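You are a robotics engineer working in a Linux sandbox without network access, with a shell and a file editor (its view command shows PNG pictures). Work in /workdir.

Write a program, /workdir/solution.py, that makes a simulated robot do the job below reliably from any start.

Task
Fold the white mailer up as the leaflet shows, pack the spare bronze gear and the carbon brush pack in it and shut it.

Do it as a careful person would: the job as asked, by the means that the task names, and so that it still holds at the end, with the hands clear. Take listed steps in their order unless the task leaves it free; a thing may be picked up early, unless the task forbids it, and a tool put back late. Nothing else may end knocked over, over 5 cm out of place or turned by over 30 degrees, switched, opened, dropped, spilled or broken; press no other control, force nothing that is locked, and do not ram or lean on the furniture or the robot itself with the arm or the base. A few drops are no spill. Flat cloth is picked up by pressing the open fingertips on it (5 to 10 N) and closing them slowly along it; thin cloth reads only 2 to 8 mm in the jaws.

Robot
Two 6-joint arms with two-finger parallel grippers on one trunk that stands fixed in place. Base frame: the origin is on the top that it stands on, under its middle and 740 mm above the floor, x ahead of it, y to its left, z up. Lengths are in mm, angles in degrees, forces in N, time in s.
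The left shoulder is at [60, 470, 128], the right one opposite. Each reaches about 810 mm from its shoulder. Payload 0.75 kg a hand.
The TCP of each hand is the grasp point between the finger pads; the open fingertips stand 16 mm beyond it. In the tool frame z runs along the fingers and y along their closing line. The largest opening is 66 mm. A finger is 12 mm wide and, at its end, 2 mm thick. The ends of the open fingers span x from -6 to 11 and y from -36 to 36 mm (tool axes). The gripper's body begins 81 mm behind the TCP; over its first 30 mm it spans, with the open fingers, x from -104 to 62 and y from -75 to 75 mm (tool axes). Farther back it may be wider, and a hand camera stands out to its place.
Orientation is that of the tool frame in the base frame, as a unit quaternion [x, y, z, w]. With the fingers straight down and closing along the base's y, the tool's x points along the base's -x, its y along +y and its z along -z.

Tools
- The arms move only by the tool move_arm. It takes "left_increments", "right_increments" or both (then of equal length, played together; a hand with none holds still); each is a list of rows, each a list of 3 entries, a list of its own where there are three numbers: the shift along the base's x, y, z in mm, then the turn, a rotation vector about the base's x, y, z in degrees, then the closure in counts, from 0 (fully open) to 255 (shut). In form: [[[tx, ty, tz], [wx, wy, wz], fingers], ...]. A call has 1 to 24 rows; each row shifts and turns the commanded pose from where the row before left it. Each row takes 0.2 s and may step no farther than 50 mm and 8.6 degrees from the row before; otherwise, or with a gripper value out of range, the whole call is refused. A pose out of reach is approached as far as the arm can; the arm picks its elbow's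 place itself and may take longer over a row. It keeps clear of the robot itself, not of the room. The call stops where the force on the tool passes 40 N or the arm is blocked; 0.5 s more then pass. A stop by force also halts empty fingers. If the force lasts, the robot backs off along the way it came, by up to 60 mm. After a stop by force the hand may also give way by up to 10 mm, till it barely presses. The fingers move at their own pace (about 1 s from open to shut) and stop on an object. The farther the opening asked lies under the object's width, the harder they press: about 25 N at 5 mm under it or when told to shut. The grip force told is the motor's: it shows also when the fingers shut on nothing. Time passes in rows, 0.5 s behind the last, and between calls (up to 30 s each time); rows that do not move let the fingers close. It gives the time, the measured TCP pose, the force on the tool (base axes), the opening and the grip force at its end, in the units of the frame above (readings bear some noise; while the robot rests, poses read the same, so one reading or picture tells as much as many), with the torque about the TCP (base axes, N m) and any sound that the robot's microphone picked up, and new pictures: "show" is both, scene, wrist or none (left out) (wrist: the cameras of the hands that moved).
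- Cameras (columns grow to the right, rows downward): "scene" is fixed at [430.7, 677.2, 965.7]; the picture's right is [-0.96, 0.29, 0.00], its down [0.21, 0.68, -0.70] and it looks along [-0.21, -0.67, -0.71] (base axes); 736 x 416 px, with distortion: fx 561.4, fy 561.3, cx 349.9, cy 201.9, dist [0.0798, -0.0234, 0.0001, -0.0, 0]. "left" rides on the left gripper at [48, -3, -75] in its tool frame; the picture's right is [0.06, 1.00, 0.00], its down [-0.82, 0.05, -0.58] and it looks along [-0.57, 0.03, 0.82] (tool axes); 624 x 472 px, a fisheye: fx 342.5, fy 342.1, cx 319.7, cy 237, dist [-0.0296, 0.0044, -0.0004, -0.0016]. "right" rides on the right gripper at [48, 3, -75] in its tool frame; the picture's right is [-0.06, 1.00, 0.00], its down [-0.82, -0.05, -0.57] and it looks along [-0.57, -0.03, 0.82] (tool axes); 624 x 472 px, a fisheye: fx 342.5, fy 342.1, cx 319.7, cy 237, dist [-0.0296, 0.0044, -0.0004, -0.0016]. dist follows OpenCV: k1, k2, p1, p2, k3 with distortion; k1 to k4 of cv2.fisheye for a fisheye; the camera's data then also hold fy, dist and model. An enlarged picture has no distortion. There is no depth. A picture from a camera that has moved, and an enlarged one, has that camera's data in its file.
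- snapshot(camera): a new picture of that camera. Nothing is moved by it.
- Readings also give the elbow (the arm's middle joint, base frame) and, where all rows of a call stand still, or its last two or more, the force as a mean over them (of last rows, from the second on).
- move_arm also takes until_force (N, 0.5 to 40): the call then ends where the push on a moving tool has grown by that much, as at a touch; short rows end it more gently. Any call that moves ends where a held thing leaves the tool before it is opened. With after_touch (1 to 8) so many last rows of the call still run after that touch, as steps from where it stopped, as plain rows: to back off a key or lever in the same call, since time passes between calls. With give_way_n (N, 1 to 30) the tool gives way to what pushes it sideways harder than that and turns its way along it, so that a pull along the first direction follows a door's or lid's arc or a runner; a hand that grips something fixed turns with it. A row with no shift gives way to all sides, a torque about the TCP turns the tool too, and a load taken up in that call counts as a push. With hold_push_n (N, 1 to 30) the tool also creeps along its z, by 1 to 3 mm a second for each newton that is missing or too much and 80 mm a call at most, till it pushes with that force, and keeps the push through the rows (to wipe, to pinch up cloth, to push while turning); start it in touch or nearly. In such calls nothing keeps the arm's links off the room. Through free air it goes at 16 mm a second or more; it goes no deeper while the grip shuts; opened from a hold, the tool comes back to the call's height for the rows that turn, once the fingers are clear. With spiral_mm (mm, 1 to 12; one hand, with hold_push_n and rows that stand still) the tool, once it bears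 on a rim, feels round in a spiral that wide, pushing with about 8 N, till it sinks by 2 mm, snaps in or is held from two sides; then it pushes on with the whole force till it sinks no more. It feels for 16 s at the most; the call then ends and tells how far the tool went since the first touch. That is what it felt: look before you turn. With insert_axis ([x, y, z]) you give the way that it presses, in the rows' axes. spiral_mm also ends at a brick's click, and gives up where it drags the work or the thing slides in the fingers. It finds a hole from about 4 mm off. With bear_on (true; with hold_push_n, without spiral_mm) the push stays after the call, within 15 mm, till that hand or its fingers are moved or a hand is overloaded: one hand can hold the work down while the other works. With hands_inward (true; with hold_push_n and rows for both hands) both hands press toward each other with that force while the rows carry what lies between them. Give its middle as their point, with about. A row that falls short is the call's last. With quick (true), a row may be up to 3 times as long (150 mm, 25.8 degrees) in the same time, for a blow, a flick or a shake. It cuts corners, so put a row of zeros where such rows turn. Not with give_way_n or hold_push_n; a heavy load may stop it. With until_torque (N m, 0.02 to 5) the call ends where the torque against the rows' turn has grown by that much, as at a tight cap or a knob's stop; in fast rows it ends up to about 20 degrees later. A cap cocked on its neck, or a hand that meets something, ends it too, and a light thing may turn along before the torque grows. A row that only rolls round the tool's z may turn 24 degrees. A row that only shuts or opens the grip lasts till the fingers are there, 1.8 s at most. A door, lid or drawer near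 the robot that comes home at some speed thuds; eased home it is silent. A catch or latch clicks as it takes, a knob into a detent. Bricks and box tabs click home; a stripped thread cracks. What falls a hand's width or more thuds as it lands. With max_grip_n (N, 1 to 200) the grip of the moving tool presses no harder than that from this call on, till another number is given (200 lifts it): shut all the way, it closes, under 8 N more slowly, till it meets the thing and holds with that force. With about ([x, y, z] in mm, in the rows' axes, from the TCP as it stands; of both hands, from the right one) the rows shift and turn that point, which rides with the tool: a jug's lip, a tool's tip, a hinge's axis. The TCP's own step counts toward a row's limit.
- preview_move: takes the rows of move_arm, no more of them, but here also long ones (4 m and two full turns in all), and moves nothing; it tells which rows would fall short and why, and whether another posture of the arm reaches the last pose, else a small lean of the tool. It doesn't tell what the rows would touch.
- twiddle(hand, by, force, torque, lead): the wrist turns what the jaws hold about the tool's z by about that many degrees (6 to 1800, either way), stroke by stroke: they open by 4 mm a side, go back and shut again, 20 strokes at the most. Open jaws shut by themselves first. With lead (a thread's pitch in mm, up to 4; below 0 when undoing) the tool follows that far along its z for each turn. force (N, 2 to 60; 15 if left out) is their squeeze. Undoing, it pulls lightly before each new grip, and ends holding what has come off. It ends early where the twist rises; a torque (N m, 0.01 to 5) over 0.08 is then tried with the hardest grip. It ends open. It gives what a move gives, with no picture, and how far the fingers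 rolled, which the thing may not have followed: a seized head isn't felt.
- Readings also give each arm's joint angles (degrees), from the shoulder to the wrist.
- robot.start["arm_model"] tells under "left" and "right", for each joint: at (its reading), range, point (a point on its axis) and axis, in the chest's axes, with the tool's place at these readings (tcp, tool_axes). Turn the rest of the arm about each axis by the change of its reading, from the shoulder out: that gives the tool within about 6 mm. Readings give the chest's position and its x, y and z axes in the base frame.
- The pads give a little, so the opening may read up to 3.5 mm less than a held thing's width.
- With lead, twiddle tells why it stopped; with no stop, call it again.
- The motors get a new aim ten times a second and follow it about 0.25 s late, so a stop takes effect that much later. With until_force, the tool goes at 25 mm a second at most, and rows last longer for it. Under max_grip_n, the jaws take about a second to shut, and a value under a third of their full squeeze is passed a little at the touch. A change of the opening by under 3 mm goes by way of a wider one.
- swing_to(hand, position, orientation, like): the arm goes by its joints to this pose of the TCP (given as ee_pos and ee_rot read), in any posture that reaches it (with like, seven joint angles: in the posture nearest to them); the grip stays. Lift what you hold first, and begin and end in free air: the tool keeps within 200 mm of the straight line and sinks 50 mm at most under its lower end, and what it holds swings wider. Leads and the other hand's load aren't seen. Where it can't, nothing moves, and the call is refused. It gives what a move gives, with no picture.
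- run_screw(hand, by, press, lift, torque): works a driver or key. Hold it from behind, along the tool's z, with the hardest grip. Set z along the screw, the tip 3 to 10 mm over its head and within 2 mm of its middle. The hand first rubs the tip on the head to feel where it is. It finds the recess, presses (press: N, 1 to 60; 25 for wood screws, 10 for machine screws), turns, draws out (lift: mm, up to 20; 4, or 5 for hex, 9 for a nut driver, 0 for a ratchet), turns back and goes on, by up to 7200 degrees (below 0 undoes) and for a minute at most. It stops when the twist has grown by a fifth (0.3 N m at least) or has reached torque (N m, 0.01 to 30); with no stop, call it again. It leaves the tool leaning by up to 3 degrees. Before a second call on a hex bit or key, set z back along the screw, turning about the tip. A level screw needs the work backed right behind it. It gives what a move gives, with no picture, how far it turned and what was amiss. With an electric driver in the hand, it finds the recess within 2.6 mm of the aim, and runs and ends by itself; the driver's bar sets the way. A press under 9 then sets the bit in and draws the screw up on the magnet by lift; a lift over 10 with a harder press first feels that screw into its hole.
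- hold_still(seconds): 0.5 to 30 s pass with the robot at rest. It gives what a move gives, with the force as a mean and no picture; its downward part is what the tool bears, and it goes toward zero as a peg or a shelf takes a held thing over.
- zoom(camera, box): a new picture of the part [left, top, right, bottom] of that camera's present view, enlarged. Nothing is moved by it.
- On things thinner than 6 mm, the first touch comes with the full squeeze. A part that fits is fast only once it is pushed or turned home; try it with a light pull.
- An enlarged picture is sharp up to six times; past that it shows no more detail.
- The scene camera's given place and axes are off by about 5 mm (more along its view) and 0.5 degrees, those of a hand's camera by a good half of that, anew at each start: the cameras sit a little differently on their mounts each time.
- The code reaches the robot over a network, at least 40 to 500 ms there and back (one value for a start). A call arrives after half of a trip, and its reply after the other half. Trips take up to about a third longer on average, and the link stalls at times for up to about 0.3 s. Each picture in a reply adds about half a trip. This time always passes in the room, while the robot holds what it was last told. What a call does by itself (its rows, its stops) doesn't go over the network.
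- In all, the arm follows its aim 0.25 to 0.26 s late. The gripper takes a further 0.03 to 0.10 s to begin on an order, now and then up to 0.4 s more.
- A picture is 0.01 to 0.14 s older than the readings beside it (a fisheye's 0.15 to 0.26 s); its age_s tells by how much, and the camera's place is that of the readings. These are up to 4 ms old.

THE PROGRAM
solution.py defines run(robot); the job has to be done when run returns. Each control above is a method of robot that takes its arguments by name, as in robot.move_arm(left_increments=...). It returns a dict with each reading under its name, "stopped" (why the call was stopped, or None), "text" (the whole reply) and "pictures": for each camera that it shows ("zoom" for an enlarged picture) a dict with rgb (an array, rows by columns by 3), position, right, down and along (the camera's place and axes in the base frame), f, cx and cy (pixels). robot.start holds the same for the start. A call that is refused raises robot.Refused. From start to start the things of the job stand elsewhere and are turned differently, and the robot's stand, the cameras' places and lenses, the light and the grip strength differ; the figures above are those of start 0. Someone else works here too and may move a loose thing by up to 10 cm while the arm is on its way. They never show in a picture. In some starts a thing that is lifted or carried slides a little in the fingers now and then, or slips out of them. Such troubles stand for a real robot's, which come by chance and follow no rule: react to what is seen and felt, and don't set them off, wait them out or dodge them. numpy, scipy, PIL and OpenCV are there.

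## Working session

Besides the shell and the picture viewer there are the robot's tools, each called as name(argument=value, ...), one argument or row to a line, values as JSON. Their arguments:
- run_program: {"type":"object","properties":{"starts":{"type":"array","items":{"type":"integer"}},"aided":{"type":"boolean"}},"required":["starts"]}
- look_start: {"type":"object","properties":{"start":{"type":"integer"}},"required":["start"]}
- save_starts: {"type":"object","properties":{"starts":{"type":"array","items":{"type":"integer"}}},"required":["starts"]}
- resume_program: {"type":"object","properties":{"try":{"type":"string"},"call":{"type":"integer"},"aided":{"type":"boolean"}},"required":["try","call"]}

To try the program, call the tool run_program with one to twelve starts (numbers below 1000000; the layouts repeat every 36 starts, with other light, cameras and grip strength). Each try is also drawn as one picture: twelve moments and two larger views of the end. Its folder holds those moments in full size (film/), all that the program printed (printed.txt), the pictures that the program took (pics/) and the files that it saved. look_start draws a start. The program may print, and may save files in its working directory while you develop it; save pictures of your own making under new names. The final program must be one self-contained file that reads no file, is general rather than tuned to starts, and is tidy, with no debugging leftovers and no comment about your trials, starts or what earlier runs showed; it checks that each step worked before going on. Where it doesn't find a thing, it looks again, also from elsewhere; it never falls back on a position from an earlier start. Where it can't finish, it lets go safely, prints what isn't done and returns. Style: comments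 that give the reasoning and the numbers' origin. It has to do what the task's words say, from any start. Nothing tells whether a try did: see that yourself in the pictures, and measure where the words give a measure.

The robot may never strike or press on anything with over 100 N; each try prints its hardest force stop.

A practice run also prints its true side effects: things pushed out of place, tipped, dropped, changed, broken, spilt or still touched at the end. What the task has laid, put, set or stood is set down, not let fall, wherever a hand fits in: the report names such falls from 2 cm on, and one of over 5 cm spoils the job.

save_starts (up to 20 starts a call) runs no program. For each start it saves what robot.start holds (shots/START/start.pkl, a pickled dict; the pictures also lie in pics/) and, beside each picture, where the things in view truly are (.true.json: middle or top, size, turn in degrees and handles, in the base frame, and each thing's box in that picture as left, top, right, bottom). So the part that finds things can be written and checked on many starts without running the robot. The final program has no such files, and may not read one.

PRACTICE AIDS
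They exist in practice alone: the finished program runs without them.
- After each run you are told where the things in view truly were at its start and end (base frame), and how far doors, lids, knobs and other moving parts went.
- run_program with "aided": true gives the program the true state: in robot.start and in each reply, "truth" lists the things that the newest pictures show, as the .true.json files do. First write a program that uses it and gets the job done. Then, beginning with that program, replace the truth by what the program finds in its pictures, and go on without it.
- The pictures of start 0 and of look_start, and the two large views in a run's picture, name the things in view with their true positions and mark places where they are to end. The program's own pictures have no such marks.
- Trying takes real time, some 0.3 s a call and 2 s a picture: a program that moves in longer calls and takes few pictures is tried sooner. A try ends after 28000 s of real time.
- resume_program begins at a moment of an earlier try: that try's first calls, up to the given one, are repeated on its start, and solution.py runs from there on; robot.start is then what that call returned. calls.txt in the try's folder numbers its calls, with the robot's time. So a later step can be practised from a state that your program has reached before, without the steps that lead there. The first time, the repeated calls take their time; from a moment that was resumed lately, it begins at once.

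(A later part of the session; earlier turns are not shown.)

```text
truly, parts that move: white mailer front wall turns from 90 (shut) to 0 (open) degrees: 0 at the start, -0.1 to 145.7 on the way, 87.2 at the end; white mailer right front ear turns from 90 (shut) to 0 (open) degrees: -0 at the start, -22.3 to 172 on the way, 89.4 at the end; white mailer right outer wall turns from 90 (shut) to 0 (open) degrees: -0 at the start, -7.6 to 90.4 on the way, 89.5 at the end; white mailer left front ear turns from 90 (shut) to 0 (open) degrees: -0 at the start, -22.3 to 172 on the way, 89.4 at the end; white mailer right wall top turns from 90 (shut) to 0 (open) degrees: -0 at the start, -0.7 to 118.4 on the way, 95.3 at the end; white mailer right inner wall turns from 90 (shut) to 0 (open) degrees: -0 at the start, -32.7 to 98.1 on the way, 83.9 at the end; white mailer back wall turns from 90 (shut) to 0 (open) degrees: -0 at the start, -0 to 145.7 on the way, 91.3 at the end; white mailer left outer wall turns from 90 (shut) to 0 (open) degrees: -0 at the start, -0.1 to 90.5 on the way, 89.5 at the end
The mailer is folded, packed and shut.

start 258: the program ran to its end; ended at 756 s after 425 calls; force stops 1, the hardest at 40 N; side effects: none; picture: runs/085_start258/film.png
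truly, at the start (base frame, mm): white mailer middle [184.0, 131.0, 2.0], turned 114.0 degrees; spare bronze gear middle [139.0, -175.0, 8.0], turned -70.0 degrees; white mailer inside top [180.0, 130.0, 3.0], turned 114.0 degrees; carbon brush pack middle [9.0, -127.0, 9.0], turned -4.0 degrees; white mailer left inner wall middle [256.0, -30.0, 2.0], turned to -0.0 degrees (shut 90.0, open 0.0); white mailer left wall top middle [243.0, -1.0, 2.0], turned to -0.0 degrees (shut 90.0, open 0.0); white mailer front wall middle [255.0, 163.0, 2.0], turned to 0.0 degrees (shut 90.0, open 0.0); white mailer left front ear middle [295.0, 70.0, 2.0], turned to -0.0 degrees (shut 90.0, open 0.0); white mailer left outer wall middle [230.0, 29.0, 2.0], turned to -0.0 degrees (shut 90.0, open 0.0); white mailer right front ear middle [213.0, 255.0, 2.0], turned to -0.0 degrees (shut 90.0, open 0.0); white mailer left back ear middle [155.0, 8.0, 2.0], turned to 0.0 degrees (shut 90.0, open 0.0); white mailer right outer wall middle [138.0, 234.0, 2.0], turned to -0.0 degrees (shut 90.0, open 0.0); white mailer right wall top middle [125.0, 264.0, 2.0], turned to -0.0 degrees (shut 90.0, open 0.0); white mailer left lid wing middle [81.0, -16.0, 2.0], turned to 0.0 degrees (shut 90.0, open 0.0); white mailer right inner wall middle [112.0, 292.0, 2.0], turned to -0.0 degrees (shut 90.0, open 0.0); white mailer back wall middle [112.0, 100.0, 2.0], turned to -0.0 degrees (shut 90.0, open 0.0)
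truly, at the end (base frame, mm): white mailer middle [229.0, 6.0, 1.0], turned 89.0 degrees; white mailer right wall top middle [231.0, 86.0, 59.0], turned to 95.0 degrees (shut 90.0, open 0.0); white mailer left wall top middle [227.0, -74.0, 59.0], turned to 94.5 degrees (shut 90.0, open 0.0); white mailer right outer wall middle [231.0, 89.0, 31.0], turned to 89.5 degrees (shut 90.0, open 0.0); white mailer right inner wall middle [231.0, 82.0, 31.0], turned to 84.3 degrees (shut 90.0, open 0.0); white mailer left outer wall middle [227.0, -78.0, 31.0], turned to 89.5 degrees (shut 90.0, open 0.0); white mailer right front ear middle [261.0, 85.0, 31.0], turned to 89.4 degrees (shut 90.0, open 0.0); white mailer right lid wing middle [229.0, 74.0, 37.0], turned to 101.0 degrees (shut 90.0, open 0.0); white mailer left front ear middle [257.0, -75.0, 31.0], turned to 89.4 degrees (shut 90.0, open 0.0); white mailer left inner wall middle [227.0, -71.0, 31.0], turned to 84.8 degrees (shut 90.0, open 0.0); white mailer left lid wing middle [226.0, -61.0, 37.0], turned to 103.2 degrees (shut 90.0, open 0.0); white mailer lid middle [229.0, 6.0, 57.0], turned to 91.4 degrees (shut 90.0, open 0.0); white mailer back wall middle [181.0, 7.0, 31.0], turned to 91.3 degrees (shut 90.0, open 0.0); white mailer tuck flap middle [276.0, 5.0, 30.0], turned to 88.0 degrees (shut 90.0, open 0.0); white mailer front wall middle [281.0, 5.0, 30.0], turned to 85.0 degrees (shut 90.0, open 0.0)
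truly, parts that move: white mailer left inner wall turns from 90 (shut) to 0 (open) degrees: -0 at the start, -38.5 to 111.2 on the way, 84.8 at the end; white mailer left wall top turns from 90 (shut) to 0 (open) degrees: -0 at the start, -0.2 to 118.2 on the way, 94.5 at the end; white mailer front wall turns from 90 (shut) to 0 (open) degrees: 0 at the start, 0 to 144.9 on the way, 85 at the end; white mailer left front ear turns from 90 (shut) to 0 (open) degrees: -0 at the start, -20.6 to 172 on the way, 89.4 at the end; white mailer left outer wall turns from 90 (shut) to 0 (open) degrees: -0 at the start, -0.1 to 90.4 on the way, 89.5 at the end; white mailer right front ear turns from 90 (shut) to 0 (open) degrees: -0 at the start, -20.6 to 172 on the way, 89.4 at the end; white mailer left back ear turns from 90 (shut) to 0 (open) degrees: 0 at the start, -14.4 to 168.8 on the way, 89.4 at the end; white mailer right outer wall turns from 90 (shut) to 0 (open) degrees: -0 at the start, -0.5 to 90.4 on the way, 89.5 at the end
the front wall: stopped in row 5 (left hand): the force on the tool passed its limit at 40 N (the readings are from after the stop); the commanded pose is now the measured one
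The mailer is folded, packed and shut.

start 263: the program ran to its end; ended at 728 s after 390 calls; force stops 0; side effects: none; picture: runs/085_start263/film.png
truly, at the start (base frame, mm): white mailer middle [214.0, 117.0, 2.0], turned 123.0 degrees; spare bronze gear middle [170.0, -243.0, 8.0], turned -128.0 degrees; white mailer inside top [210.0, 115.0, 3.0], turned 123.0 degrees; carbon brush pack middle [113.0, -161.0, 9.0], turned -25.0 degrees; white mailer front wall middle [278.0, 159.0, 2.0], turned to 0.0 degrees (shut 90.0, open 0.0); white mailer left inner wall middle [310.0, -31.0, 2.0], turned to -0.0 degrees (shut 90.0, open 0.0); white mailer left front ear middle [333.0, 74.0, 2.0], turned to -0.0 degrees (shut 90.0, open 0.0); white mailer left wall top middle [293.0, -4.0, 2.0], turned to -0.0 degrees (shut 90.0, open 0.0); white mailer left outer wall middle [275.0, 23.0, 2.0], turned to -0.0 degrees (shut 90.0, open 0.0); white mailer right front ear middle [222.0, 243.0, 2.0], turned to -0.0 degrees (shut 90.0, open 0.0); white mailer right outer wall middle [152.0, 211.0, 2.0], turned to -0.0 degrees (shut 90.0, open 0.0); white mailer left back ear middle [205.0, -10.0, 2.0], turned to 0.0 degrees (shut 90.0, open 0.0); white mailer back wall middle [148.0, 74.0, 2.0], turned to -0.0 degrees (shut 90.0, open 0.0); white mailer right wall top middle [134.0, 238.0, 2.0], turned to -0.0 degrees (shut 90.0, open 0.0); white mailer left lid wing middle [135.0, -45.0, 2.0], turned to 0.0 degrees (shut 90.0, open 0.0); white mailer right back ear middle [94.0, 160.0, 2.0], turned to 0.0 degrees (shut 90.0, open 0.0)
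truly, at the end (base frame, mm): white mailer middle [224.0, 3.0, 1.0], turned 89.0 degrees; spare bronze gear middle [227.0, 27.0, 11.0], turned 158.0 degrees; white mailer right wall top middle [225.0, 83.0, 59.0], turned to 93.7 degrees (shut 90.0, open 0.0); white mailer left wall top middle [222.0, -78.0, 59.0], turned to 94.6 degrees (shut 90.0, open 0.0); white mailer right outer wall middle [225.0, 86.0, 31.0], turned to 89.5 degrees (shut 90.0, open 0.0); white mailer left outer wall middle [222.0, -81.0, 31.0], turned to 89.5 degrees (shut 90.0, open 0.0); white mailer right front ear middle [256.0, 82.0, 31.0], turned to 89.4 degrees (shut 90.0, open 0.0); white mailer right inner wall middle [225.0, 79.0, 31.0], turned to 85.6 degrees (shut 90.0, open 0.0); white mailer right lid wing middle [224.0, 71.0, 37.0], turned to 101.1 degrees (shut 90.0, open 0.0); white mailer left inner wall middle [222.0, -74.0, 31.0], turned to 84.7 degrees (shut 90.0, open 0.0); white mailer left lid wing middle [221.0, -65.0, 37.0], turned to 103.2 degrees (shut 90.0, open 0.0); white mailer lid middle [223.0, 3.0, 57.0], turned to 91.4 degrees (shut 90.0, open 0.0); white mailer back wall middle [175.0, 4.0, 31.0], turned to 91.3 degrees (shut 90.0, open 0.0); white mailer tuck flap middle [270.0, 2.0, 30.0], turned to 88.1 degrees (shut 90.0, open 0.0); white mailer front wall middle [275.0, 1.0, 30.0], turned to 84.8 degrees (shut 90.0, open 0.0)
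truly, parts that move: white mailer front wall turns from 90 (shut) to 0 (open) degrees: 0 at the start, 0 to 145.7 on the way, 84.8 at the end; white mailer left inner wall turns from 90 (shut) to 0 (open) degrees: -0 at the start, -25.4 to 103.8 on the way, 84.7 at the end; white mailer left front ear turns from 90 (shut) to 0 (open) degrees: -0 at the start, -22.1 to 172 on the way, 89.4 at the end; white mailer left wall top turns from 90 (shut) to 0 (open) degrees: -0 at the start, -0.2 to 105.5 on the way, 94.6 at the end; white mailer left outer wall turns from 90 (shut) to 0 (open) degrees: -0 at the start, -0.1 to 90.4 on the way, 89.5 at the end; white mailer right front ear turns from 90 (shut) to 0 (open) degrees: -0 at the start, -22.1 to 172 on the way, 89.4 at the end; white mailer right outer wall turns from 90 (shut) to 0 (open) degrees: -0 at the start, -1.3 to 90.5 on the way, 89.5 at the end; white mailer left back ear turns from 90 (shut) to 0 (open) degrees: 0 at the start, -17.1 to 168.3 on the way, 89.4 at the end
The mailer is folded, packed and shut.

start 266: the program ran to its end; ended at 668 s after 358 calls; force stops 0; side effects: none; picture: runs/085_start266/film.png
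truly, at the start (base frame, mm): white mailer middle [162.0, 7.0, 2.0], turned 62.0 degrees; spare bronze gear middle [83.0, -320.0, 8.0], turned -109.0 degrees; white mailer inside top [158.0, 9.0, 3.0], turned 62.0 degrees; carbon brush pack middle [230.0, -427.0, 9.0], turned -132.0 degrees; white mailer right inner wall middle [244.0, 163.0, 2.0], turned to -0.0 degrees (shut 90.0, open 0.0)
truly, at the end (base frame, mm): white mailer middle [224.0, 3.0, 2.0], turned 89.0 degrees; white mailer left wall top middle [223.0, -78.0, 59.0], turned to 94.6 degrees (shut 90.0, open 0.0); white mailer right wall top middle [225.0, 83.0, 59.0], turned to 95.0 degrees (shut 90.0, open 0.0); white mailer left outer wall middle [223.0, -81.0, 31.0], turned to 89.5 degrees (shut 90.0, open 0.0); white mailer right outer wall middle [225.0, 86.0, 31.0], turned to 89.5 degrees (shut 90.0, open 0.0); white mailer left front ear middle [253.0, -78.0, 31.0], turned to 89.4 degrees (shut 90.0, open 0.0); white mailer right front ear middle [256.0, 82.0, 31.0], turned to 89.4 degrees (shut 90.0, open 0.0); white mailer right lid wing middle [224.0, 73.0, 36.0], turned to 93.0 degrees (shut 90.0, open 0.0); white mailer left inner wall middle [223.0, -74.0, 31.0], turned to 84.7 degrees (shut 90.0, open 0.0); white mailer right inner wall middle [225.0, 79.0, 31.0], turned to 84.2 degrees (shut 90.0, open 0.0); white mailer left lid wing middle [222.0, -65.0, 37.0], turned to 103.0 degrees (shut 90.0, open 0.0); white mailer lid middle [224.0, 3.0, 57.0], turned to 91.4 degrees (shut 90.0, open 0.0); white mailer tuck flap middle [270.0, 2.0, 29.0], turned to 88.0 degrees (shut 90.0, open 0.0); white mailer front wall middle [275.0, 2.0, 30.0], turned to 85.0 degrees (shut 90.0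, open 0.0); white mailer back wall middle [176.0, 3.0, 31.0], turned to 91.3 degrees (shut 90.0, open 0.0)
truly, parts that move: white mailer right inner wall turns from 90 (shut) to 0 (open) degrees: -0 at the start, -32.1 to 110.4 on the way, 84.2 at the end; white mailer right wall top turns from 90 (shut) to 0 (open) degrees: -0 at the start, -0.4 to 114.7 on the way, 95 at the end; white mailer right back ear turns from 90 (shut) to 0 (open) degrees: 0 at the start, -15.1 to 163.2 on the way, 89.4 at the end; white mailer left front ear turns from 90 (shut) to 0 (open) degrees: -0 at the start, -21.8 to 172 on the way, 89.4 at the end; white mailer right outer wall turns from 90 (shut) to 0 (open) degrees: -0 at the start, -3.3 to 90.2 on the way, 89.5 at the end; white mailer right lid wing turns from 90 (shut) to 0 (open) degrees: 0 at the start, 0 to 172 on the way, 93 at the end; white mailer left inner wall turns from 90 (shut) to 0 (open) degrees: -0 at the start, -30.6 to 108 on the way, 84.7 at the end; white mailer left wall top turns from 90 (shut) to 0 (open) degrees: -0 at the start, -0.3 to 112.1 on the way, 94.6 at the end
The mailer is folded, packed and shut.

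start 268: the program ran to its end; ended at 799 s after 405 calls; force stops 0; side effects: none; picture: runs/085_start268/film.png
truly, at the start (base frame, mm): white mailer middle [189.0, 172.0, 2.0], turned 128.0 degrees; white mailer inside top [186.0, 170.0, 3.0], turned 128.0 degrees; carbon brush pack middle [236.0, -234.0, 9.0], turned -130.0 degrees; white mailer left inner wall middle [297.0, 33.0, 2.0], turned to -0.0 degrees (shut 90.0, open 0.0); white mailer left wall top middle [278.0, 58.0, 2.0], turned to -0.0 degrees (shut 90.0, open 0.0); white mailer left outer wall middle [258.0, 83.0, 2.0], turned to -0.0 degrees (shut 90.0, open 0.0); white mailer left back ear middle [191.0, 45.0, 2.0], turned to 0.0 degrees (shut 90.0, open 0.0); white mailer left front ear middle [312.0, 139.0, 2.0], turned to -0.0 degrees (shut 90.0, open 0.0); white mailer front wall middle [251.0, 220.0, 2.0], turned to 0.0 degrees (shut 90.0, open 0.0); white mailer left lid wing middle [124.0, 4.0, 2.0], turned to 0.0 degrees (shut 90.0, open 0.0); white mailer right front ear middle [188.0, 299.0, 2.0], turned to -0.0 degrees (shut 90.0, open 0.0); white mailer back wall middle [127.0, 124.0, 2.0], turned to -0.0 degrees (shut 90.0, open 0.0); white mailer right outer wall middle [120.0, 261.0, 2.0], turned to -0.0 degrees (shut 90.0, open 0.0); white mailer right wall top middle [101.0, 287.0, 2.0], turned to -0.0 degrees (shut 90.0, open 0.0); white mailer right back ear middle [67.0, 205.0, 2.0], turned to 0.0 degrees (shut 90.0, open 0.0); white mailer lid middle [67.0, 78.0, 2.0], turned to -0.0 degrees (shut 90.0, open 0.0)
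truly, at the end (base frame, mm): white mailer middle [215.0, 4.0, 2.0], turned 88.0 degrees; white mailer right wall top middle [217.0, 84.0, 59.0], turned to 95.3 degrees (shut 90.0, open 0.0); white mailer left wall top middle [213.0, -76.0, 59.0], turned to 95.0 degrees (shut 90.0, open 0.0); white mailer right outer wall middle [217.0, 87.0, 31.0], turned to 89.5 degrees (shut 90.0, open 0.0); white mailer left outer wall middle [213.0, -80.0, 31.0], turned to 89.5 degrees (shut 90.0, open 0.0); white mailer right front ear middle [247.0, 83.0, 31.0], turned to 89.4 degrees (shut 90.0, open 0.0); white mailer right lid wing middle [216.0, 74.0, 36.0], turned to 94.9 degrees (shut 90.0, open 0.0); white mailer right inner wall middle [217.0, 80.0, 31.0], turned to 83.9 degrees (shut 90.0, open 0.0); white mailer left inner wall middle [213.0, -73.0, 31.0], turned to 84.3 degrees (shut 90.0, open 0.0); white mailer left lid wing middle [212.0, -63.0, 37.0], turned to 103.1 degrees (shut 90.0, open 0.0); white mailer lid middle [215.0, 4.0, 57.0], turned to 91.4 degrees (shut 90.0, open 0.0); white mailer tuck flap middle [262.0, 3.0, 29.0], turned to 88.0 degrees (shut 90.0, open 0.0); white mailer front wall middle [266.0, 2.0, 30.0], turned to 85.1 degrees (shut 90.0, open 0.0); white mailer back wall middle [167.0, 5.0, 31.0], turned to 91.3 degrees (shut 90.0, open 0.0)
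truly, parts that move: white mailer left inner wall turns from 90 (shut) to 0 (open) degrees: -0 at the start, -37.4 to 108.4 on the way, 84.3 at the end; white mailer left wall top turns from 90 (shut) to 0 (open) degrees: -0 at the start, -0.3 to 123.1 on the way, 95 at the end; white mailer left outer wall turns from 90 (shut) to 0 (open) degrees: -0 at the start, -0.1 to 90.4 on the way, 89.5 at the end; white mailer left back ear turns from 90 (shut) to 0 (open) degrees: 0 at the start, -15.3 to 168.7 on the way, 89.4 at the end; white mailer left front ear turns from 90 (shut) to 0 (open) degrees: -0 at the start, -23.2 to 172 on the way, 89.4 at the end; white mailer front wall turns from 90 (shut) to 0 (open) degrees: 0 at the start, -0.2 to 146.3 on the way, 85.1 at the end; white mailer left lid wing turns from 90 (shut) to 0 (open) degrees: 0 at the start, -41.3 to 172 on the way, 103.1 at the end; white mailer right front ear turns from 90 (shut) to 0 (open) degrees: -0 at the start, -26.9 to 172 on the way, 89.4 at the end
The mailer is folded, packed and shut.

start 272: the program ran to its end; ended at 723 s after 399 calls; force stops 0; side effects: none; picture: runs/085_start272/film.png
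truly, at the start (base frame, mm): white mailer middle [188.0, 96.0, 2.0], turned 69.0 degrees; spare bronze gear middle [117.0, -208.0, 8.0], turned -133.0 degrees; white mailer inside top [184.0, 97.0, 3.0], turned 69.0 degrees; carbon brush pack middle [-2.0, -127.0, 9.0], turned -162.0 degrees; white mailer front wall middle [260.0, 67.0, 2.0], turned to 0.0 degrees (shut 90.0, open 0.0); white mailer right front ear middle [296.0, 162.0, 2.0], turned to -0.0 degrees (shut 90.0, open 0.0); white mailer right outer wall middle [229.0, 200.0, 2.0], turned to -0.0 degrees (shut 90.0, open 0.0); white mailer left front ear middle [222.0, -27.0, 2.0], turned to -0.0 degrees (shut 90.0, open 0.0); white mailer right wall top middle [241.0, 230.0, 2.0], turned to -0.0 degrees (shut 90.0, open 0.0); white mailer right inner wall middle [252.0, 260.0, 2.0], turned to -0.0 degrees (shut 90.0, open 0.0); white mailer left outer wall middle [147.0, -9.0, 2.0], turned to -0.0 degrees (shut 90.0, open 0.0); white mailer back wall middle [115.0, 124.0, 2.0], turned to -0.0 degrees (shut 90.0, open 0.0); white mailer right back ear middle [153.0, 218.0, 2.0], turned to 0.0 degrees (shut 90.0, open 0.0); white mailer left wall top middle [135.0, -39.0, 2.0], turned to -0.0 degrees (shut 90.0, open 0.0); white mailer left back ear middle [80.0, 29.0, 2.0], turned to 0.0 degrees (shut 90.0, open 0.0); white mailer left inner wall middle [124.0, -69.0, 2.0], turned to -0.0 degrees (shut 90.0, open 0.0)
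truly, at the end (base frame, mm): white mailer middle [220.0, 5.0, 1.0], turned 92.0 degrees; white mailer right wall top middle [216.0, 85.0, 59.0], turned to 94.8 degrees (shut 90.0, open 0.0); white mailer left wall top middle [223.0, -75.0, 59.0], turned to 94.3 degrees (shut 90.0, open 0.0); white mailer right outer wall middle [216.0, 89.0, 31.0], turned to 89.5 degrees (shut 90.0, open 0.0); white mailer left outer wall middle [223.0, -78.0, 31.0], turned to 89.5 degrees (shut 90.0, open 0.0); white mailer right front ear middle [247.0, 86.0, 31.0], turned to 89.4 degrees (shut 90.0, open 0.0); white mailer right lid wing middle [216.0, 76.0, 36.0], turned to 93.4 degrees (shut 90.0, open 0.0); white mailer right inner wall middle [217.0, 81.0, 31.0], turned to 84.4 degrees (shut 90.0, open 0.0); white mailer left inner wall middle [223.0, -71.0, 31.0], turned to 85.0 degrees (shut 90.0, open 0.0); white mailer left lid wing middle [221.0, -62.0, 37.0], turned to 103.2 degrees (shut 90.0, open 0.0); white mailer lid middle [219.0, 5.0, 57.0], turned to 91.4 degrees (shut 90.0, open 0.0); white mailer tuck flap middle [266.0, 7.0, 30.0], turned to 88.1 degrees (shut 90.0, open 0.0); white mailer front wall middle [271.0, 7.0, 30.0], turned to 84.9 degrees (shut 90.0, open 0.0); white mailer back wall middle [171.0, 3.0, 31.0], turned to 91.3 degrees (shut 90.0, open 0.0); leaflet middle [-178.0, 122.0, 133.0], turned 93.0 degrees
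truly, parts that move: white mailer front wall turns from 90 (shut) to 0 (open) degrees: 0 at the start, -0.4 to 146.2 on the way, 84.9 at the end; white mailer right front ear turns from 90 (shut) to 0 (open) degrees: -0 at the start, -23 to 172 on the way, 89.4 at the end; white mailer right outer wall turns from 90 (shut) to 0 (open) degrees: -0 at the start, -0.5 to 90.4 on the way, 89.5 at the end; white mailer left front ear turns from 90 (shut) to 0 (open) degrees: -0 at the start, -23 to 172 on the way, 89.4 at the end; white mailer right wall top turns from 90 (shut) to 0 (open) degrees: -0 at the start, -0.6 to 117.6 on the way, 94.8 at the end; white mailer right inner wall turns from 90 (shut) to 0 (open) degrees: -0 at the start, -42.2 to 99.4 on the way, 84.4 at the end; white mailer left outer wall turns from 90 (shut) to 0 (open) degrees: -0 at the start, -0.1 to 90.4 on the way, 89.5 at the end; white mailer back wall turns from 90 (shut) to 0 (open) degrees: -0 at the start, -0 to 144.4 on the way, 91.3 at the end
The mailer is folded, packed and shut.

start 274: the program ran to its end; ended at 634 s after 317 calls; force stops 0; side effects: none; picture: runs/085_start274/film.png
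truly, at the start (base frame, mm): white mailer middle [184.0, 50.0, 2.0], turned 76.0 degrees; spare bronze gear middle [62.0, -134.0, 8.0], turned 116.0 degrees; white mailer inside top [180.0, 51.0, 3.0], turned 76.0 degrees; carbon brush pack middle [197.0, -210.0, 9.0], turned 5.0 degrees; white mailer front wall middle [260.0, 31.0, 2.0], turned to 0.0 degrees (shut 90.0, open 0.0); white mailer right front ear middle [283.0, 130.0, 2.0], turned to -0.0 degrees (shut 90.0, open 0.0); white mailer left front ear middle [234.0, -67.0, 2.0], turned to -0.0 degrees (shut 90.0, open 0.0); white mailer right outer wall middle [211.0, 159.0, 2.0], turned to -0.0 degrees (shut 90.0, open 0.0); white mailer right wall top middle [219.0, 191.0, 2.0], turned to -0.0 degrees (shut 90.0, open 0.0); white mailer right inner wall middle [226.0, 221.0, 2.0], turned to -0.0 degrees (shut 90.0, open 0.0); white mailer left outer wall middle [157.0, -59.0, 2.0], turned to -0.0 degrees (shut 90.0, open 0.0); white mailer back wall middle [108.0, 69.0, 2.0], turned to -0.0 degrees (shut 90.0, open 0.0); white mailer right back ear middle [134.0, 166.0, 2.0], turned to 0.0 degrees (shut 90.0, open 0.0); white mailer left wall top middle [150.0, -91.0, 2.0], turned to -0.0 degrees (shut 90.0, open 0.0); white mailer left inner wall middle [142.0, -121.0, 2.0], turned to -0.0 degrees (shut 90.0, open 0.0); white mailer left back ear middle [86.0, -30.0, 2.0], turned to 0.0 degrees (shut 90.0, open 0.0)
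truly, at the end (base frame, mm): white mailer middle [235.0, 6.0, 2.0], turned 94.0 degrees; spare bronze gear middle [251.0, -334.0, 8.0], turned 76.0 degrees; white mailer inside top [231.0, 5.0, 3.0], turned 94.0 degrees; carbon brush pack middle [165.0, -319.0, 9.0], turned 50.0 degrees; white mailer left lid wing middle [175.0, -92.0, 105.0], turned to -8.3 degrees (shut 90.0, open 0.0); white mailer right lid wing middle [163.0, 93.0, 106.0], turned to 0.0 degrees (shut 90.0, open 0.0); white mailer left wall top middle [241.0, -74.0, 61.0], turned to 70.2 degrees (shut 90.0, open 0.0); white mailer right inner wall middle [221.0, 181.0, 3.0], turned to 0.0 degrees (shut 90.0, open 0.0); white mailer right wall top middle [224.0, 150.0, 2.0], turned to 0.6 degrees (shut 90.0, open 0.0); white mailer left outer wall middle [241.0, -78.0, 31.0], turned to 89.6 degrees (shut 90.0, open 0.0); white mailer left inner wall middle [240.0, -69.0, 34.0], turned to 105.5 degrees (shut 90.0, open 0.0); white mailer right front ear middle [256.0, 88.0, 29.0], turned to 87.8 degrees (shut 90.0, open 0.0); white mailer left back ear middle [209.0, -77.0, 32.0], turned to 89.4 degrees (shut 90.0, open 0.0); white mailer right back ear middle [194.0, 92.0, 32.0], turned to 64.7 degrees (shut 90.0, open 0.0); white mailer right outer wall middle [226.0, 118.0, 2.0], turned to 0.8 degrees (shut 90.0, open 0.0); white mailer tuck flap middle [159.0, 0.0, 178.0], turned to -0.2 degrees (shut 90.0, open 0.0)
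truly, parts that move: white mailer front wall turns from 90 (shut) to 0 (open) degrees: 0 at the start, 0 to 145.5 on the way, 91.4 at the end; white mailer right front ear turns from 90 (shut) to 0 (open) degrees: -0 at the start, -22.2 to 172 on the way, 87.8 at the end; white mailer left front ear turns from 90 (shut) to 0 (open) degrees: -0 at the start, -22.2 to 172 on the way, 89.4 at the end; white mailer right outer wall turns from 90 (shut) to 0 (open) degrees: -0 at the start, -0.3 to 2.2 on the way, 0.8 at the end; white mailer right wall top turns from 90 (shut) to 0 (open) degrees: -0 at the start, -0.5 to 0.7 on the way, 0.6 at the end; white mailer right inner wall turns from 90 (shut) to 0 (open) degrees: -0 at the start, -0 to 0.5 on the way, 0 at the end; white mailer left outer wall turns from 90 (shut) to 0 (open) degrees: -0 at the start, -0.1 to 90.2 on the way, 89.6 at the end; white mailer back wall turns from 90 (shut) to 0 (open) degrees: -0 at the start, -0 to 145 on the way, 81.8 at the end
Stopped: the right side wall has not worked. Not done: roll the side walls over; pack the gear and the brush pack; shut the lid

start 278: the program ran to its end; ended at 766 s after 403 calls; force stops 0; side effects: none; picture: runs/085_start278/film.png
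truly, at the start (base frame, mm): white mailer middle [191.0, 117.0, 2.0], turned 55.0 degrees; spare bronze gear middle [15.0, -146.0, 8.0], turned -125.0 degrees; white mailer inside top [188.0, 119.0, 3.0], turned 55.0 degrees; carbon brush pack middle [217.0, -126.0, 9.0], turned -134.0 degrees; white mailer left front ear middle [197.0, -10.0, 2.0], turned to -0.0 degrees (shut 90.0, open 0.0); white mailer front wall middle [255.0, 73.0, 2.0], turned to 0.0 degrees (shut 90.0, open 0.0); white mailer right front ear middle [312.0, 157.0, 2.0], turned to -0.0 degrees (shut 90.0, open 0.0); white mailer right outer wall middle [255.0, 210.0, 2.0], turned to -0.0 degrees (shut 90.0, open 0.0); white mailer right wall top middle [274.0, 236.0, 2.0], turned to -0.0 degrees (shut 90.0, open 0.0); white mailer right inner wall middle [292.0, 262.0, 2.0], turned to -0.0 degrees (shut 90.0, open 0.0); white mailer left outer wall middle [128.0, 25.0, 2.0], turned to -0.0 degrees (shut 90.0, open 0.0); white mailer left wall top middle [109.0, -2.0, 2.0], turned to -0.0 degrees (shut 90.0, open 0.0); white mailer right back ear middle [186.0, 244.0, 2.0], turned to 0.0 degrees (shut 90.0, open 0.0); white mailer left inner wall middle [91.0, -28.0, 2.0], turned to -0.0 degrees (shut 90.0, open 0.0); white mailer back wall middle [127.0, 162.0, 2.0], turned to -0.0 degrees (shut 90.0, open 0.0); white mailer right lid wing middle [117.0, 281.0, 2.0], turned to 0.0 degrees (shut 90.0, open 0.0)
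truly, at the end (base frame, mm): white mailer middle [230.0, 6.0, 2.0], turned 92.0 degrees; white mailer right wall top middle [228.0, 86.0, 59.0], turned to 95.4 degrees (shut 90.0, open 0.0); white mailer left wall top middle [232.0, -75.0, 59.0], turned to 95.0 degrees (shut 90.0, open 0.0); white mailer right outer wall middle [228.0, 89.0, 31.0], turned to 89.5 degrees (shut 90.0, open 0.0); white mailer right front ear middle [258.0, 87.0, 31.0], turned to 89.4 degrees (shut 90.0, open 0.0); white mailer right lid wing middle [227.0, 76.0, 36.0], turned to 94.6 degrees (shut 90.0, open 0.0); white mailer right inner wall middle [228.0, 82.0, 31.0], turned to 83.9 degrees (shut 90.0, open 0.0); white mailer left outer wall middle [232.0, -78.0, 31.0], turned to 89.5 degrees (shut 90.0, open 0.0); white mailer left front ear middle [262.0, -74.0, 31.0], turned to 89.4 degrees (shut 90.0, open 0.0); white mailer left inner wall middle [232.0, -71.0, 31.0], turned to 84.3 degrees (shut 90.0, open 0.0); white mailer left lid wing middle [231.0, -62.0, 37.0], turned to 103.0 degrees (shut 90.0, open 0.0); white mailer lid middle [230.0, 6.0, 57.0], turned to 91.4 degrees (shut 90.0, open 0.0); white mailer tuck flap middle [276.0, 7.0, 29.0], turned to 88.0 degrees (shut 90.0, open 0.0); white mailer front wall middle [281.0, 7.0, 30.0], turned to 85.2 degrees (shut 90.0, open 0.0); white mailer back wall middle [182.0, 4.0, 31.0], turned to 91.3 degrees (shut 90.0, open 0.0)
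truly, parts that move: white mailer left front ear turns from 90 (shut) to 0 (open) degrees: -0 at the start, -21.7 to 172 on the way, 89.4 at the end; white mailer front wall turns from 90 (shut) to 0 (open) degrees: 0 at the start, -0.2 to 145.4 on the way, 85.2 at the end; white mailer right front ear turns from 90 (shut) to 0 (open) degrees: -0 at the start, -21.7 to 172 on the way, 89.4 at the end; white mailer right outer wall turns from 90 (shut) to 0 (open) degrees: -0 at the start, -0.4 to 90.4 on the way, 89.5 at the end; white mailer right wall top turns from 90 (shut) to 0 (open) degrees: -0 at the start, -0.6 to 118 on the way, 95.4 at the end; white mailer right inner wall turns from 90 (shut) to 0 (open) degrees: -0 at the start, -32.2 to 107.9 on the way, 83.9 at the end; white mailer left outer wall turns from 90 (shut) to 0 (open) degrees: -0 at the start, -0.1 to 90.5 on the way, 89.5 at the end; white mailer left wall top turns from 90 (shut) to 0 (open) degrees: -0 at the start, -0.2 to 124.1 on the way, 95 at the end
The mailer is folded, packed and shut.

start 282: the program ran to its end; ended at 790 s after 397 calls; force stops 0; side effects: none; picture: runs/085_start282/film.png
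truly, at the start (base frame, mm): white mailer middle [249.0, 65.0, 2.0], turned 73.0 degrees; spare bronze gear middle [271.0, -242.0, 8.0], turned -104.0 degrees; white mailer inside top [246.0, 67.0, 3.0], turned 73.0 degrees; carbon brush pack middle [117.0, -253.0, 9.0], turned 9.0 degrees; white mailer front wall middle [324.0, 43.0, 2.0], turned to 0.0 degrees (shut 90.0, open 0.0); white mailer right front ear middle [352.0, 140.0, 2.0], turned to -0.0 degrees (shut 90.0, open 0.0); white mailer left front ear middle [293.0, -54.0, 2.0], turned to -0.0 degrees (shut 90.0, open 0.0); white mailer right outer wall middle [282.0, 173.0, 2.0], turned to -0.0 degrees (shut 90.0, open 0.0); white mailer left outer wall middle [217.0, -42.0, 2.0], turned to -0.0 degrees (shut 90.0, open 0.0); white mailer right wall top middle [292.0, 204.0, 2.0], turned to -0.0 degrees (shut 90.0, open 0.0); white mailer back wall middle [175.0, 88.0, 2.0], turned to -0.0 degrees (shut 90.0, open 0.0); white mailer right inner wall middle [301.0, 234.0, 2.0], turned to -0.0 degrees (shut 90.0, open 0.0); white mailer left wall top middle [207.0, -73.0, 2.0], turned to -0.0 degrees (shut 90.0, open 0.0); white mailer right back ear middle [206.0, 184.0, 2.0], turned to 0.0 degrees (shut 90.0, open 0.0); white mailer left back ear middle [147.0, -9.0, 2.0], turned to 0.0 degrees (shut 90.0, open 0.0); white mailer left inner wall middle [198.0, -103.0, 2.0], turned to -0.0 degrees (shut 90.0, open 0.0)
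truly, at the end (base frame, mm): white mailer middle [231.0, 5.0, 2.0], turned 87.0 degrees; carbon brush pack middle [233.0, -23.0, 11.0], turned -3.0 degrees; white mailer right wall top middle [235.0, 85.0, 59.0], turned to 95.3 degrees (shut 90.0, open 0.0); white mailer left wall top middle [226.0, -75.0, 59.0], turned to 95.0 degrees (shut 90.0, open 0.0); white mailer right outer wall middle [236.0, 88.0, 31.0], turned to 89.5 degrees (shut 90.0, open 0.0); white mailer right lid wing middle [233.0, 75.0, 36.0], turned to 94.6 degrees (shut 90.0, open 0.0); white mailer left outer wall middle [226.0, -79.0, 31.0], turned to 89.5 degrees (shut 90.0, open 0.0); white mailer right inner wall middle [235.0, 81.0, 31.0], turned to 84.0 degrees (shut 90.0, open 0.0); white mailer right front ear middle [265.0, 83.0, 31.0], turned to 89.4 degrees (shut 90.0, open 0.0); white mailer left front ear middle [256.0, -77.0, 31.0], turned to 89.4 degrees (shut 90.0, open 0.0); white mailer left inner wall middle [226.0, -72.0, 31.0], turned to 84.3 degrees (shut 90.0, open 0.0); white mailer left lid wing middle [226.0, -62.0, 37.0], turned to 103.2 degrees (shut 90.0, open 0.0); white mailer lid middle [231.0, 5.0, 57.0], turned to 91.4 degrees (shut 90.0, open 0.0); white mailer back wall middle [183.0, 7.0, 31.0], turned to 91.3 degrees (shut 90.0, open 0.0); white mailer tuck flap middle [277.0, 2.0, 29.0], turned to 88.0 degrees (shut 90.0, open 0.0); white mailer front wall middle [282.0, 2.0, 30.0], turned to 85.1 degrees (shut 90.0, open 0.0)
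truly, parts that move: white mailer front wall turns from 90 (shut) to 0 (open) degrees: 0 at the start, 0 to 145.1 on the way, 85.1 at the end; white mailer right front ear turns from 90 (shut) to 0 (open) degrees: -0 at the start, -23.3 to 172 on the way, 89.4 at the end; white mailer left front ear turns from 90 (shut) to 0 (open) degrees: -0 at the start, -21 to 172 on the way, 89.4 at the end; white mailer right outer wall turns from 90 (shut) to 0 (open) degrees: -0 at the start, -5.3 to 90 on the way, 89.5 at the end; white mailer left outer wall turns from 90 (shut) to 0 (open) degrees: -0 at the start, -0.1 to 90.5 on the way, 89.5 at the end; white mailer right wall top turns from 90 (shut) to 0 (open) degrees: -0 at the start, -0.7 to 113.9 on the way, 95.3 at the end; white mailer back wall turns from 90 (shut) to 0 (open) degrees: -0 at the start, -0 to 145.2 on the way, 91.3 at the end; white mailer right inner wall turns from 90 (shut) to 0 (open) degrees: -0 at the start, -30.6 to 108.5 on the way, 84 at the end
The mailer is folded, packed and shut.

start 287: the program ran to its end; ended at 555 s after 307 calls; force stops 0; side effects: spares box on the floor; picture: runs/085_start287/film.png
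truly, at the start (base frame, mm): white mailer middle [144.0, 60.0, 2.0], turned 122.0 degrees; spare bronze gear middle [57.0, -269.0, 8.0], turned -99.0 degrees; white mailer inside top [141.0, 58.0, 3.0], turned 122.0 degrees; carbon brush pack middle [139.0, -362.0, 9.0], turned -165.0 degrees; white mailer right front ear middle [156.0, 186.0, 2.0], turned to -0.0 degrees (shut 90.0, open 0.0)
truly, at the end (base frame, mm): white mailer middle [207.0, 112.0, -689.0], turned 78.0 degrees; spare bronze gear middle [58.0, -271.0, 8.0], turned -105.0 degrees; white mailer inside top [206.0, 113.0, -693.0], turned 78.0 degrees; carbon brush pack middle [139.0, -362.0, 9.0], turned -165.0 degrees
truly, parts that move: white mailer right front ear turns from 90 (shut) to 0 (open) degrees: -0 at the start, -22.8 to 172 on the way, 89.4 at the end; white mailer front wall turns from 90 (shut) to 0 (open) degrees: 0 at the start, 0 to 145.9 on the way, 85.1 at the end; white mailer right outer wall turns from 90 (shut) to 0 (open) degrees: -0 at the start, -0.6 to 90.1 on the way, 89.5 at the end; white mailer left inner wall turns from 90 (shut) to 0 (open) degrees: -0 at the start, -36.1 to 109.1 on the way, 84.1 at the end; white mailer left wall top turns from 90 (shut) to 0 (open) degrees: -0 at the start, -0.2 to 122.1 on the way, 95.1 at the end; white mailer left back ear turns from 90 (shut) to 0 (open) degrees: 0 at the start, -14.3 to 169.8 on the way, 89.4 at the end; white mailer left outer wall turns from 90 (shut) to 0 (open) degrees: -0 at the start, -0.2 to 90.4 on the way, 89.5 at the end; white mailer left lid wing turns from 90 (shut) to 0 (open) degrees: 0 at the start, -42.4 to 58.8 on the way, -2.9 at the end
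the gear: stopped in row 3 (right hand): the held thing left the tool; the commanded pose is now the measured one
Stopped: the mailer is not to be seen. Not done: pack the gear and the brush pack; shut the lid
```

```bash
cd /workdir; cp -r src bak/src_085; f=runs/085_start287/log.txt; n=$(grep -n "checkpoint pl" $f | head -1 | cut -d: -f1); sed -n $n,$((n+60))p $f | cut -c1-240
```

```text
== checkpoint pl call 261 480s M(221,6) y91 back=90 front=85 be-=89 fe-=89 i-=84 w-=-3 o-=90 t-=96 be+=89 fe+=90 i+=62 o+=89 t+=97
#262 481s/999 L[ 71.9 -20.5  18.2] e[-5.6  1.5  5.2] F[-14  -6   0] w18.2 | M(221,6,1) y91 t0 t+=82 i+=86
#263 482s/1002 L[ 75.9 -21.3  18.6] e[-1.6  0.7  5.6] F[-7 -2  0] w8.8 | M(221,6,2) y91 t0 o+=90 t+=71 i+=109
   ! heard: click
#264 483s/1005 L[ 76.1 -21.7  14.9] e[-1.9  0.3 11.4] F[ 4  2 22] w9.0 | t+=81 i+=99
#265 486s/1011 L[ 80.7 -22.6  81.3] e[ 0.7 -0.6  1.3] F[-2 -1 -7] w45.0 | M(222,5,2) y90 t0 i+=97
#266 487s/1014 R[-56.7   2.3  89.5] e[-0.1 -1.4 -0. ] F[ 0  0 -8] w44.5 | 
#267 490s/1017 R[-150.   -19.7   95.3] e[0.  0.3 0.3] F[-8  4 -2] | 
#268 495s/1022 L[56.9  5.  79.4] e[ 0.7  1.4 -0.2] F[6 4 4] w45.0 | 
#269 497s/1025 L[59.1  4.8 60.1] e[ 2.9  1.3 -4.4] F[-1 -1 23] w45.0 | M(222,5,3) y90 t1 t+=95 i+=84
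#270 498s/1028 L[55.3  4.1 90.5] e[-0.9  0.6  0.9] F[ 1  0 -7] w45.0 | M(222,6,2) y90 t0
#271 501s/1031 L[150.2 -20.7  94.9] e[ 0.2 -0.7 -0.1] F[ 6  6 -2] | 
#272 502s/1032 L[161.1 -21.3  96. ] e[ 1.1 -1.3  1. ] F[-8 -5 -4] R[-159.9  -21.8   95.9] e[ 0.1 -1.8  0.9] F[ 9 -8  0] | 
#275 match left 106/149 ok (218.2,2.6) y88.8 sd[1.1 1.2] front=85~0 back=89~0 fe+=89~0 be+=89~0 o+=89~0 t+=86~0 i+=93~0 fe-=90~0 be-=90~1 o-=89~0 t-=86~0 i-=93~0 w-=-4~1 | 
#275 match right 104/131 ok (218.8,2.6) y89.0 sd[0.8 0.9] front=85~0 back=89~0 fe+=89~0 be+=90~0 o+=90~0 t+=86~0 i+=93~0 fe-=90~0 be-=90~1 o-=89~0 t-=86~0 i-=93~0 w-=-4~0 | 
#276 see zoom | 
== checkpoint left_side_wall call 276 504s M(222,6) y90 back=90 front=85 be-=89 fe-=89 i-=84 w-=-3 o-=90 t-=95 be+=89 fe+=89 i+=84 o+=90 t+=95
#277 507s/1042 L[214.7 -19.4  95.8] e[-0.3  0.6  0.8] F[-6 -5 -2] R[-236.   -24.2  100.3] e[-1.   0.8  0.3] F[-7  7 -3] | 
#279 511s/1048 R[-273.9  161.2   75.1] e[0.5 0.1 0.1] F[ 4 -1 -2] | 
   spot right gear [  53. -269.    0.] 1.00 brush pack [ 133.  -360.    17.1] 0.57
#282 513s/1052 R[-273.8  161.6   33.2] e[0.6 0.5 1.2] F[2 0 5] | 
#283 515s/1054 R[-274.1  161.2    5.2] e[ 0.2  0.1 -0.8] F[1 0 5] | 
#284 516s/1056 R[-274.3  161.5    4.7] e[ 0.1  0.4 -1.3] F[7 0 7] w46.2 | 
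#285 518s/1058 R[-273.6  159.9   32.2] e[ 0.7 -1.3  0.2] F[-1  2 -7] w46.8 | 
   ! stopped in row 3 (right hand): the held thing left the tool; the commanded pose is now the measured one
#286 519s/1060 R[-270.   150.1   32.2] e[0. 0. 0.] F[ 9  1 -1] | 
NOTE the gear stopped in row 3 (right hand): the held thing left the tool; the commanded pose is now the measured one
#287 520s/1061 L[215.5 -19.1  96.1] e[ 0.  -0.  -0.1] F[-1 -2  2] | 
#288 520s/1062 R[-270.7  150.    32.1] e[-0.5 -0.  -0.1] F[10  0 -1] | 
#289 523s/1064 L[248.2 -19.2 168.4] e[ 0.9 -0.2 -1.6] F[-2 -1 -6] | 
#290 524s/1066 L[248.7 -18.6 167.5] e[ 0.5  0.6 -1. ] F[ 4  5 -4] | 
#291 526s/1069 R[-257.1  146.5  111.9] e[-2.6 -1.7  0.4] F[ 1  0 -7] w14.0 | 
#292 529s/1071 R[-257.4  147.6  112.3] e[-0.3  1.1  0.4] F[7 1 4] w14.0 | 
#293 532s/1076 R[ -3.1 -25.   96.9] e[-3.1 -0.  -3.1] F[-16   8  -3] | M(303,119,0) y94 t28 lid=2
   ! heard: thud, thud
   spot right
#296 536s/1084 R[-149.   -25.3  100.5] e[ 1.  -0.3  0.5] F[11 -9  0] | M(207,112,-689) y78 t90
#297 538s/1087 L[160.3 -19.6  95.4] e[0.3 0.4 0.4] F[6 5 0] R[-159.3  -20.3   96.3] e[ 0.7 -0.3  1.3] F[10 -6  0] | 
#300 match left 29/133 BAD (214.7,2.7) y89.5 sd[8.3 8.3] front=85~0 back=89~0 fe+=89~0 be+=90~0 o+=90~0 t+=86~0 i+=93~0 fe-=90~0 be-=90~1 o-=89~0 t-=86~0 i-=93~0 w-=-4~0 | 
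#300 match right 22/125 BAD (210.7,-5.4) y89.5 sd[8.3 8.3] front=85~0 back=89~0 fe+=89~0 be+=90~0 o+=90~0 t+=86~0 i+=93~0 fe-=90~0 be-=90~1 o-=89~0 t-=86~0 i-=93~0 w-=-4~0 | 
   search scene 40.0 [252. -32.  98.]
#301 match scene 81/284 BAD (264.1,-32.4) y91.4 sd[8. 8.] front=85~0 back=89~0 fe+=89~0 be+=90~0 o+=90~0 t+=86~0 i+=93~0 fe-=90~0 be-=90~1 o-=89~0 t-=86~0 i-=93~0 w-=-4~0 | 
#301 match left 11/122 BAD (241.0,-30.4) y95.7 sd[8. 8.] front=85~0 back=89~0 fe+=89~0 be+=90~0 o+=90~0 t+=86~0 i+=93~0 fe-=89~0 be-=90~1 o-=89~0 t-=86~0 i-=93~0 w-=-4~0 | 
#301 match right 10/167 BAD (259.1,-36.0) y97.2 sd[8. 8.] front=85~0 back=89~0 fe+=89~0 be+=90~0 o+=90~0 t+=86~0 i+=93~0 fe-=90~0 be-=90~1 o-=89~0 t-=86~0 i-=93~0 w-=-4~0 | 
   search left 38.0 [ 244. -124.   74.]
#301 match left 46/106 ok (243.8,-130.6) y74.9 sd[1.7 3.6] front=85~0 back=89~0 fe+=89~0 be+=90~0 o+=90~0 t+=86~0 i+=93~0 fe-=90~0 be-=89~0 o-=89~0 t-=86~0 i-=93~0 w-=-4~0 | 
#301 match left 46/106 BAD (243.8,-131.4) y75.0 sd[1.7 3.6] front=85~0 back=89~0 fe+=89~0 be+=90~0 o+=90~0 t+=86~0 i+=93~0 fe-=90~0 be-=89~0 o-=89~0 t-=86~0 i-=93~0 w-=-4~0 | 
#301 match right 7/86 BAD (243.7,-132.6) y74.9 sd[1.7 3.6] front=85~0 back=89~0 fe+=89~0 be+=90~0 o+=90~0 t+=86~0 i+=93~0 fe-=90~0 be-=89~0 o-=89~0 t-=86~0 i-=93~0 w-=-4~0 | 
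   search right 35.0 [236. 128. 107.]
#301 match right 40/88 ok (236.3,133.5) y106.1 sd[2.4 6. ] front=85~0 back=89~0 fe+=89~0 be+=90~0 o+=90~0 t+=86~0 i+=93~0 fe-=90~0 be-=90~1 o-=89~0 t-=86~0 i-=93~0 w-=-4~0 | 
#301 match left 11/80 BAD (235.7,134.5) y106.0 sd[2.4 6. ] front=85~0 back=89~0 fe+=89~0 be+=90~0 o+=90~0 t+=86~0 i+=93~0 fe-=90~0 be-=90~1 o-=89~0 t-=86~0 i-=93~0 w-=-4~0 | 
#301 match right 41/83 BAD (234.9,139.0) y106.0 sd[2.4 6. ] front=85~0 back=89~0 fe+=89~0 be+=90~0 o+=90~0 t+=86~0 i+=93~0 fe-=90~0 be-=90~1 o-=89~0 t-=86~0 i-=93~0 w-=-4~0 | 
Trouble the mailer is not to be seen
#302 547s/1107 L[158.8 -20.3  96.2] e[-1.2 -0.5  0.6] F[-3 -2 -1] | 
#303 548s/1108 R[-160.5  -19.5   96.2] e[ 0.1 -0.  -0. ] F[ 0  0 -2] | 
#304 550s/1110 R[-193.   -18.5  169.7] e[-0.8  0.8 -0.5] F[ 2  0 -6] | 
#305 552s/1112 R[-192.3  -18.9  169.7] e[ 0.7 -0.4  0. ] F[-7  5 -5] | 
#306 554s/1115 L[192.2 -19.8 170.4] e[0.3 0.  0.9] F[-2 -1 -6] | 
#307 555s/1117 L[191.7 -19.7 169.7] e[-0.5  0.1 -0.7] F[ 6  5 -4] | 
```

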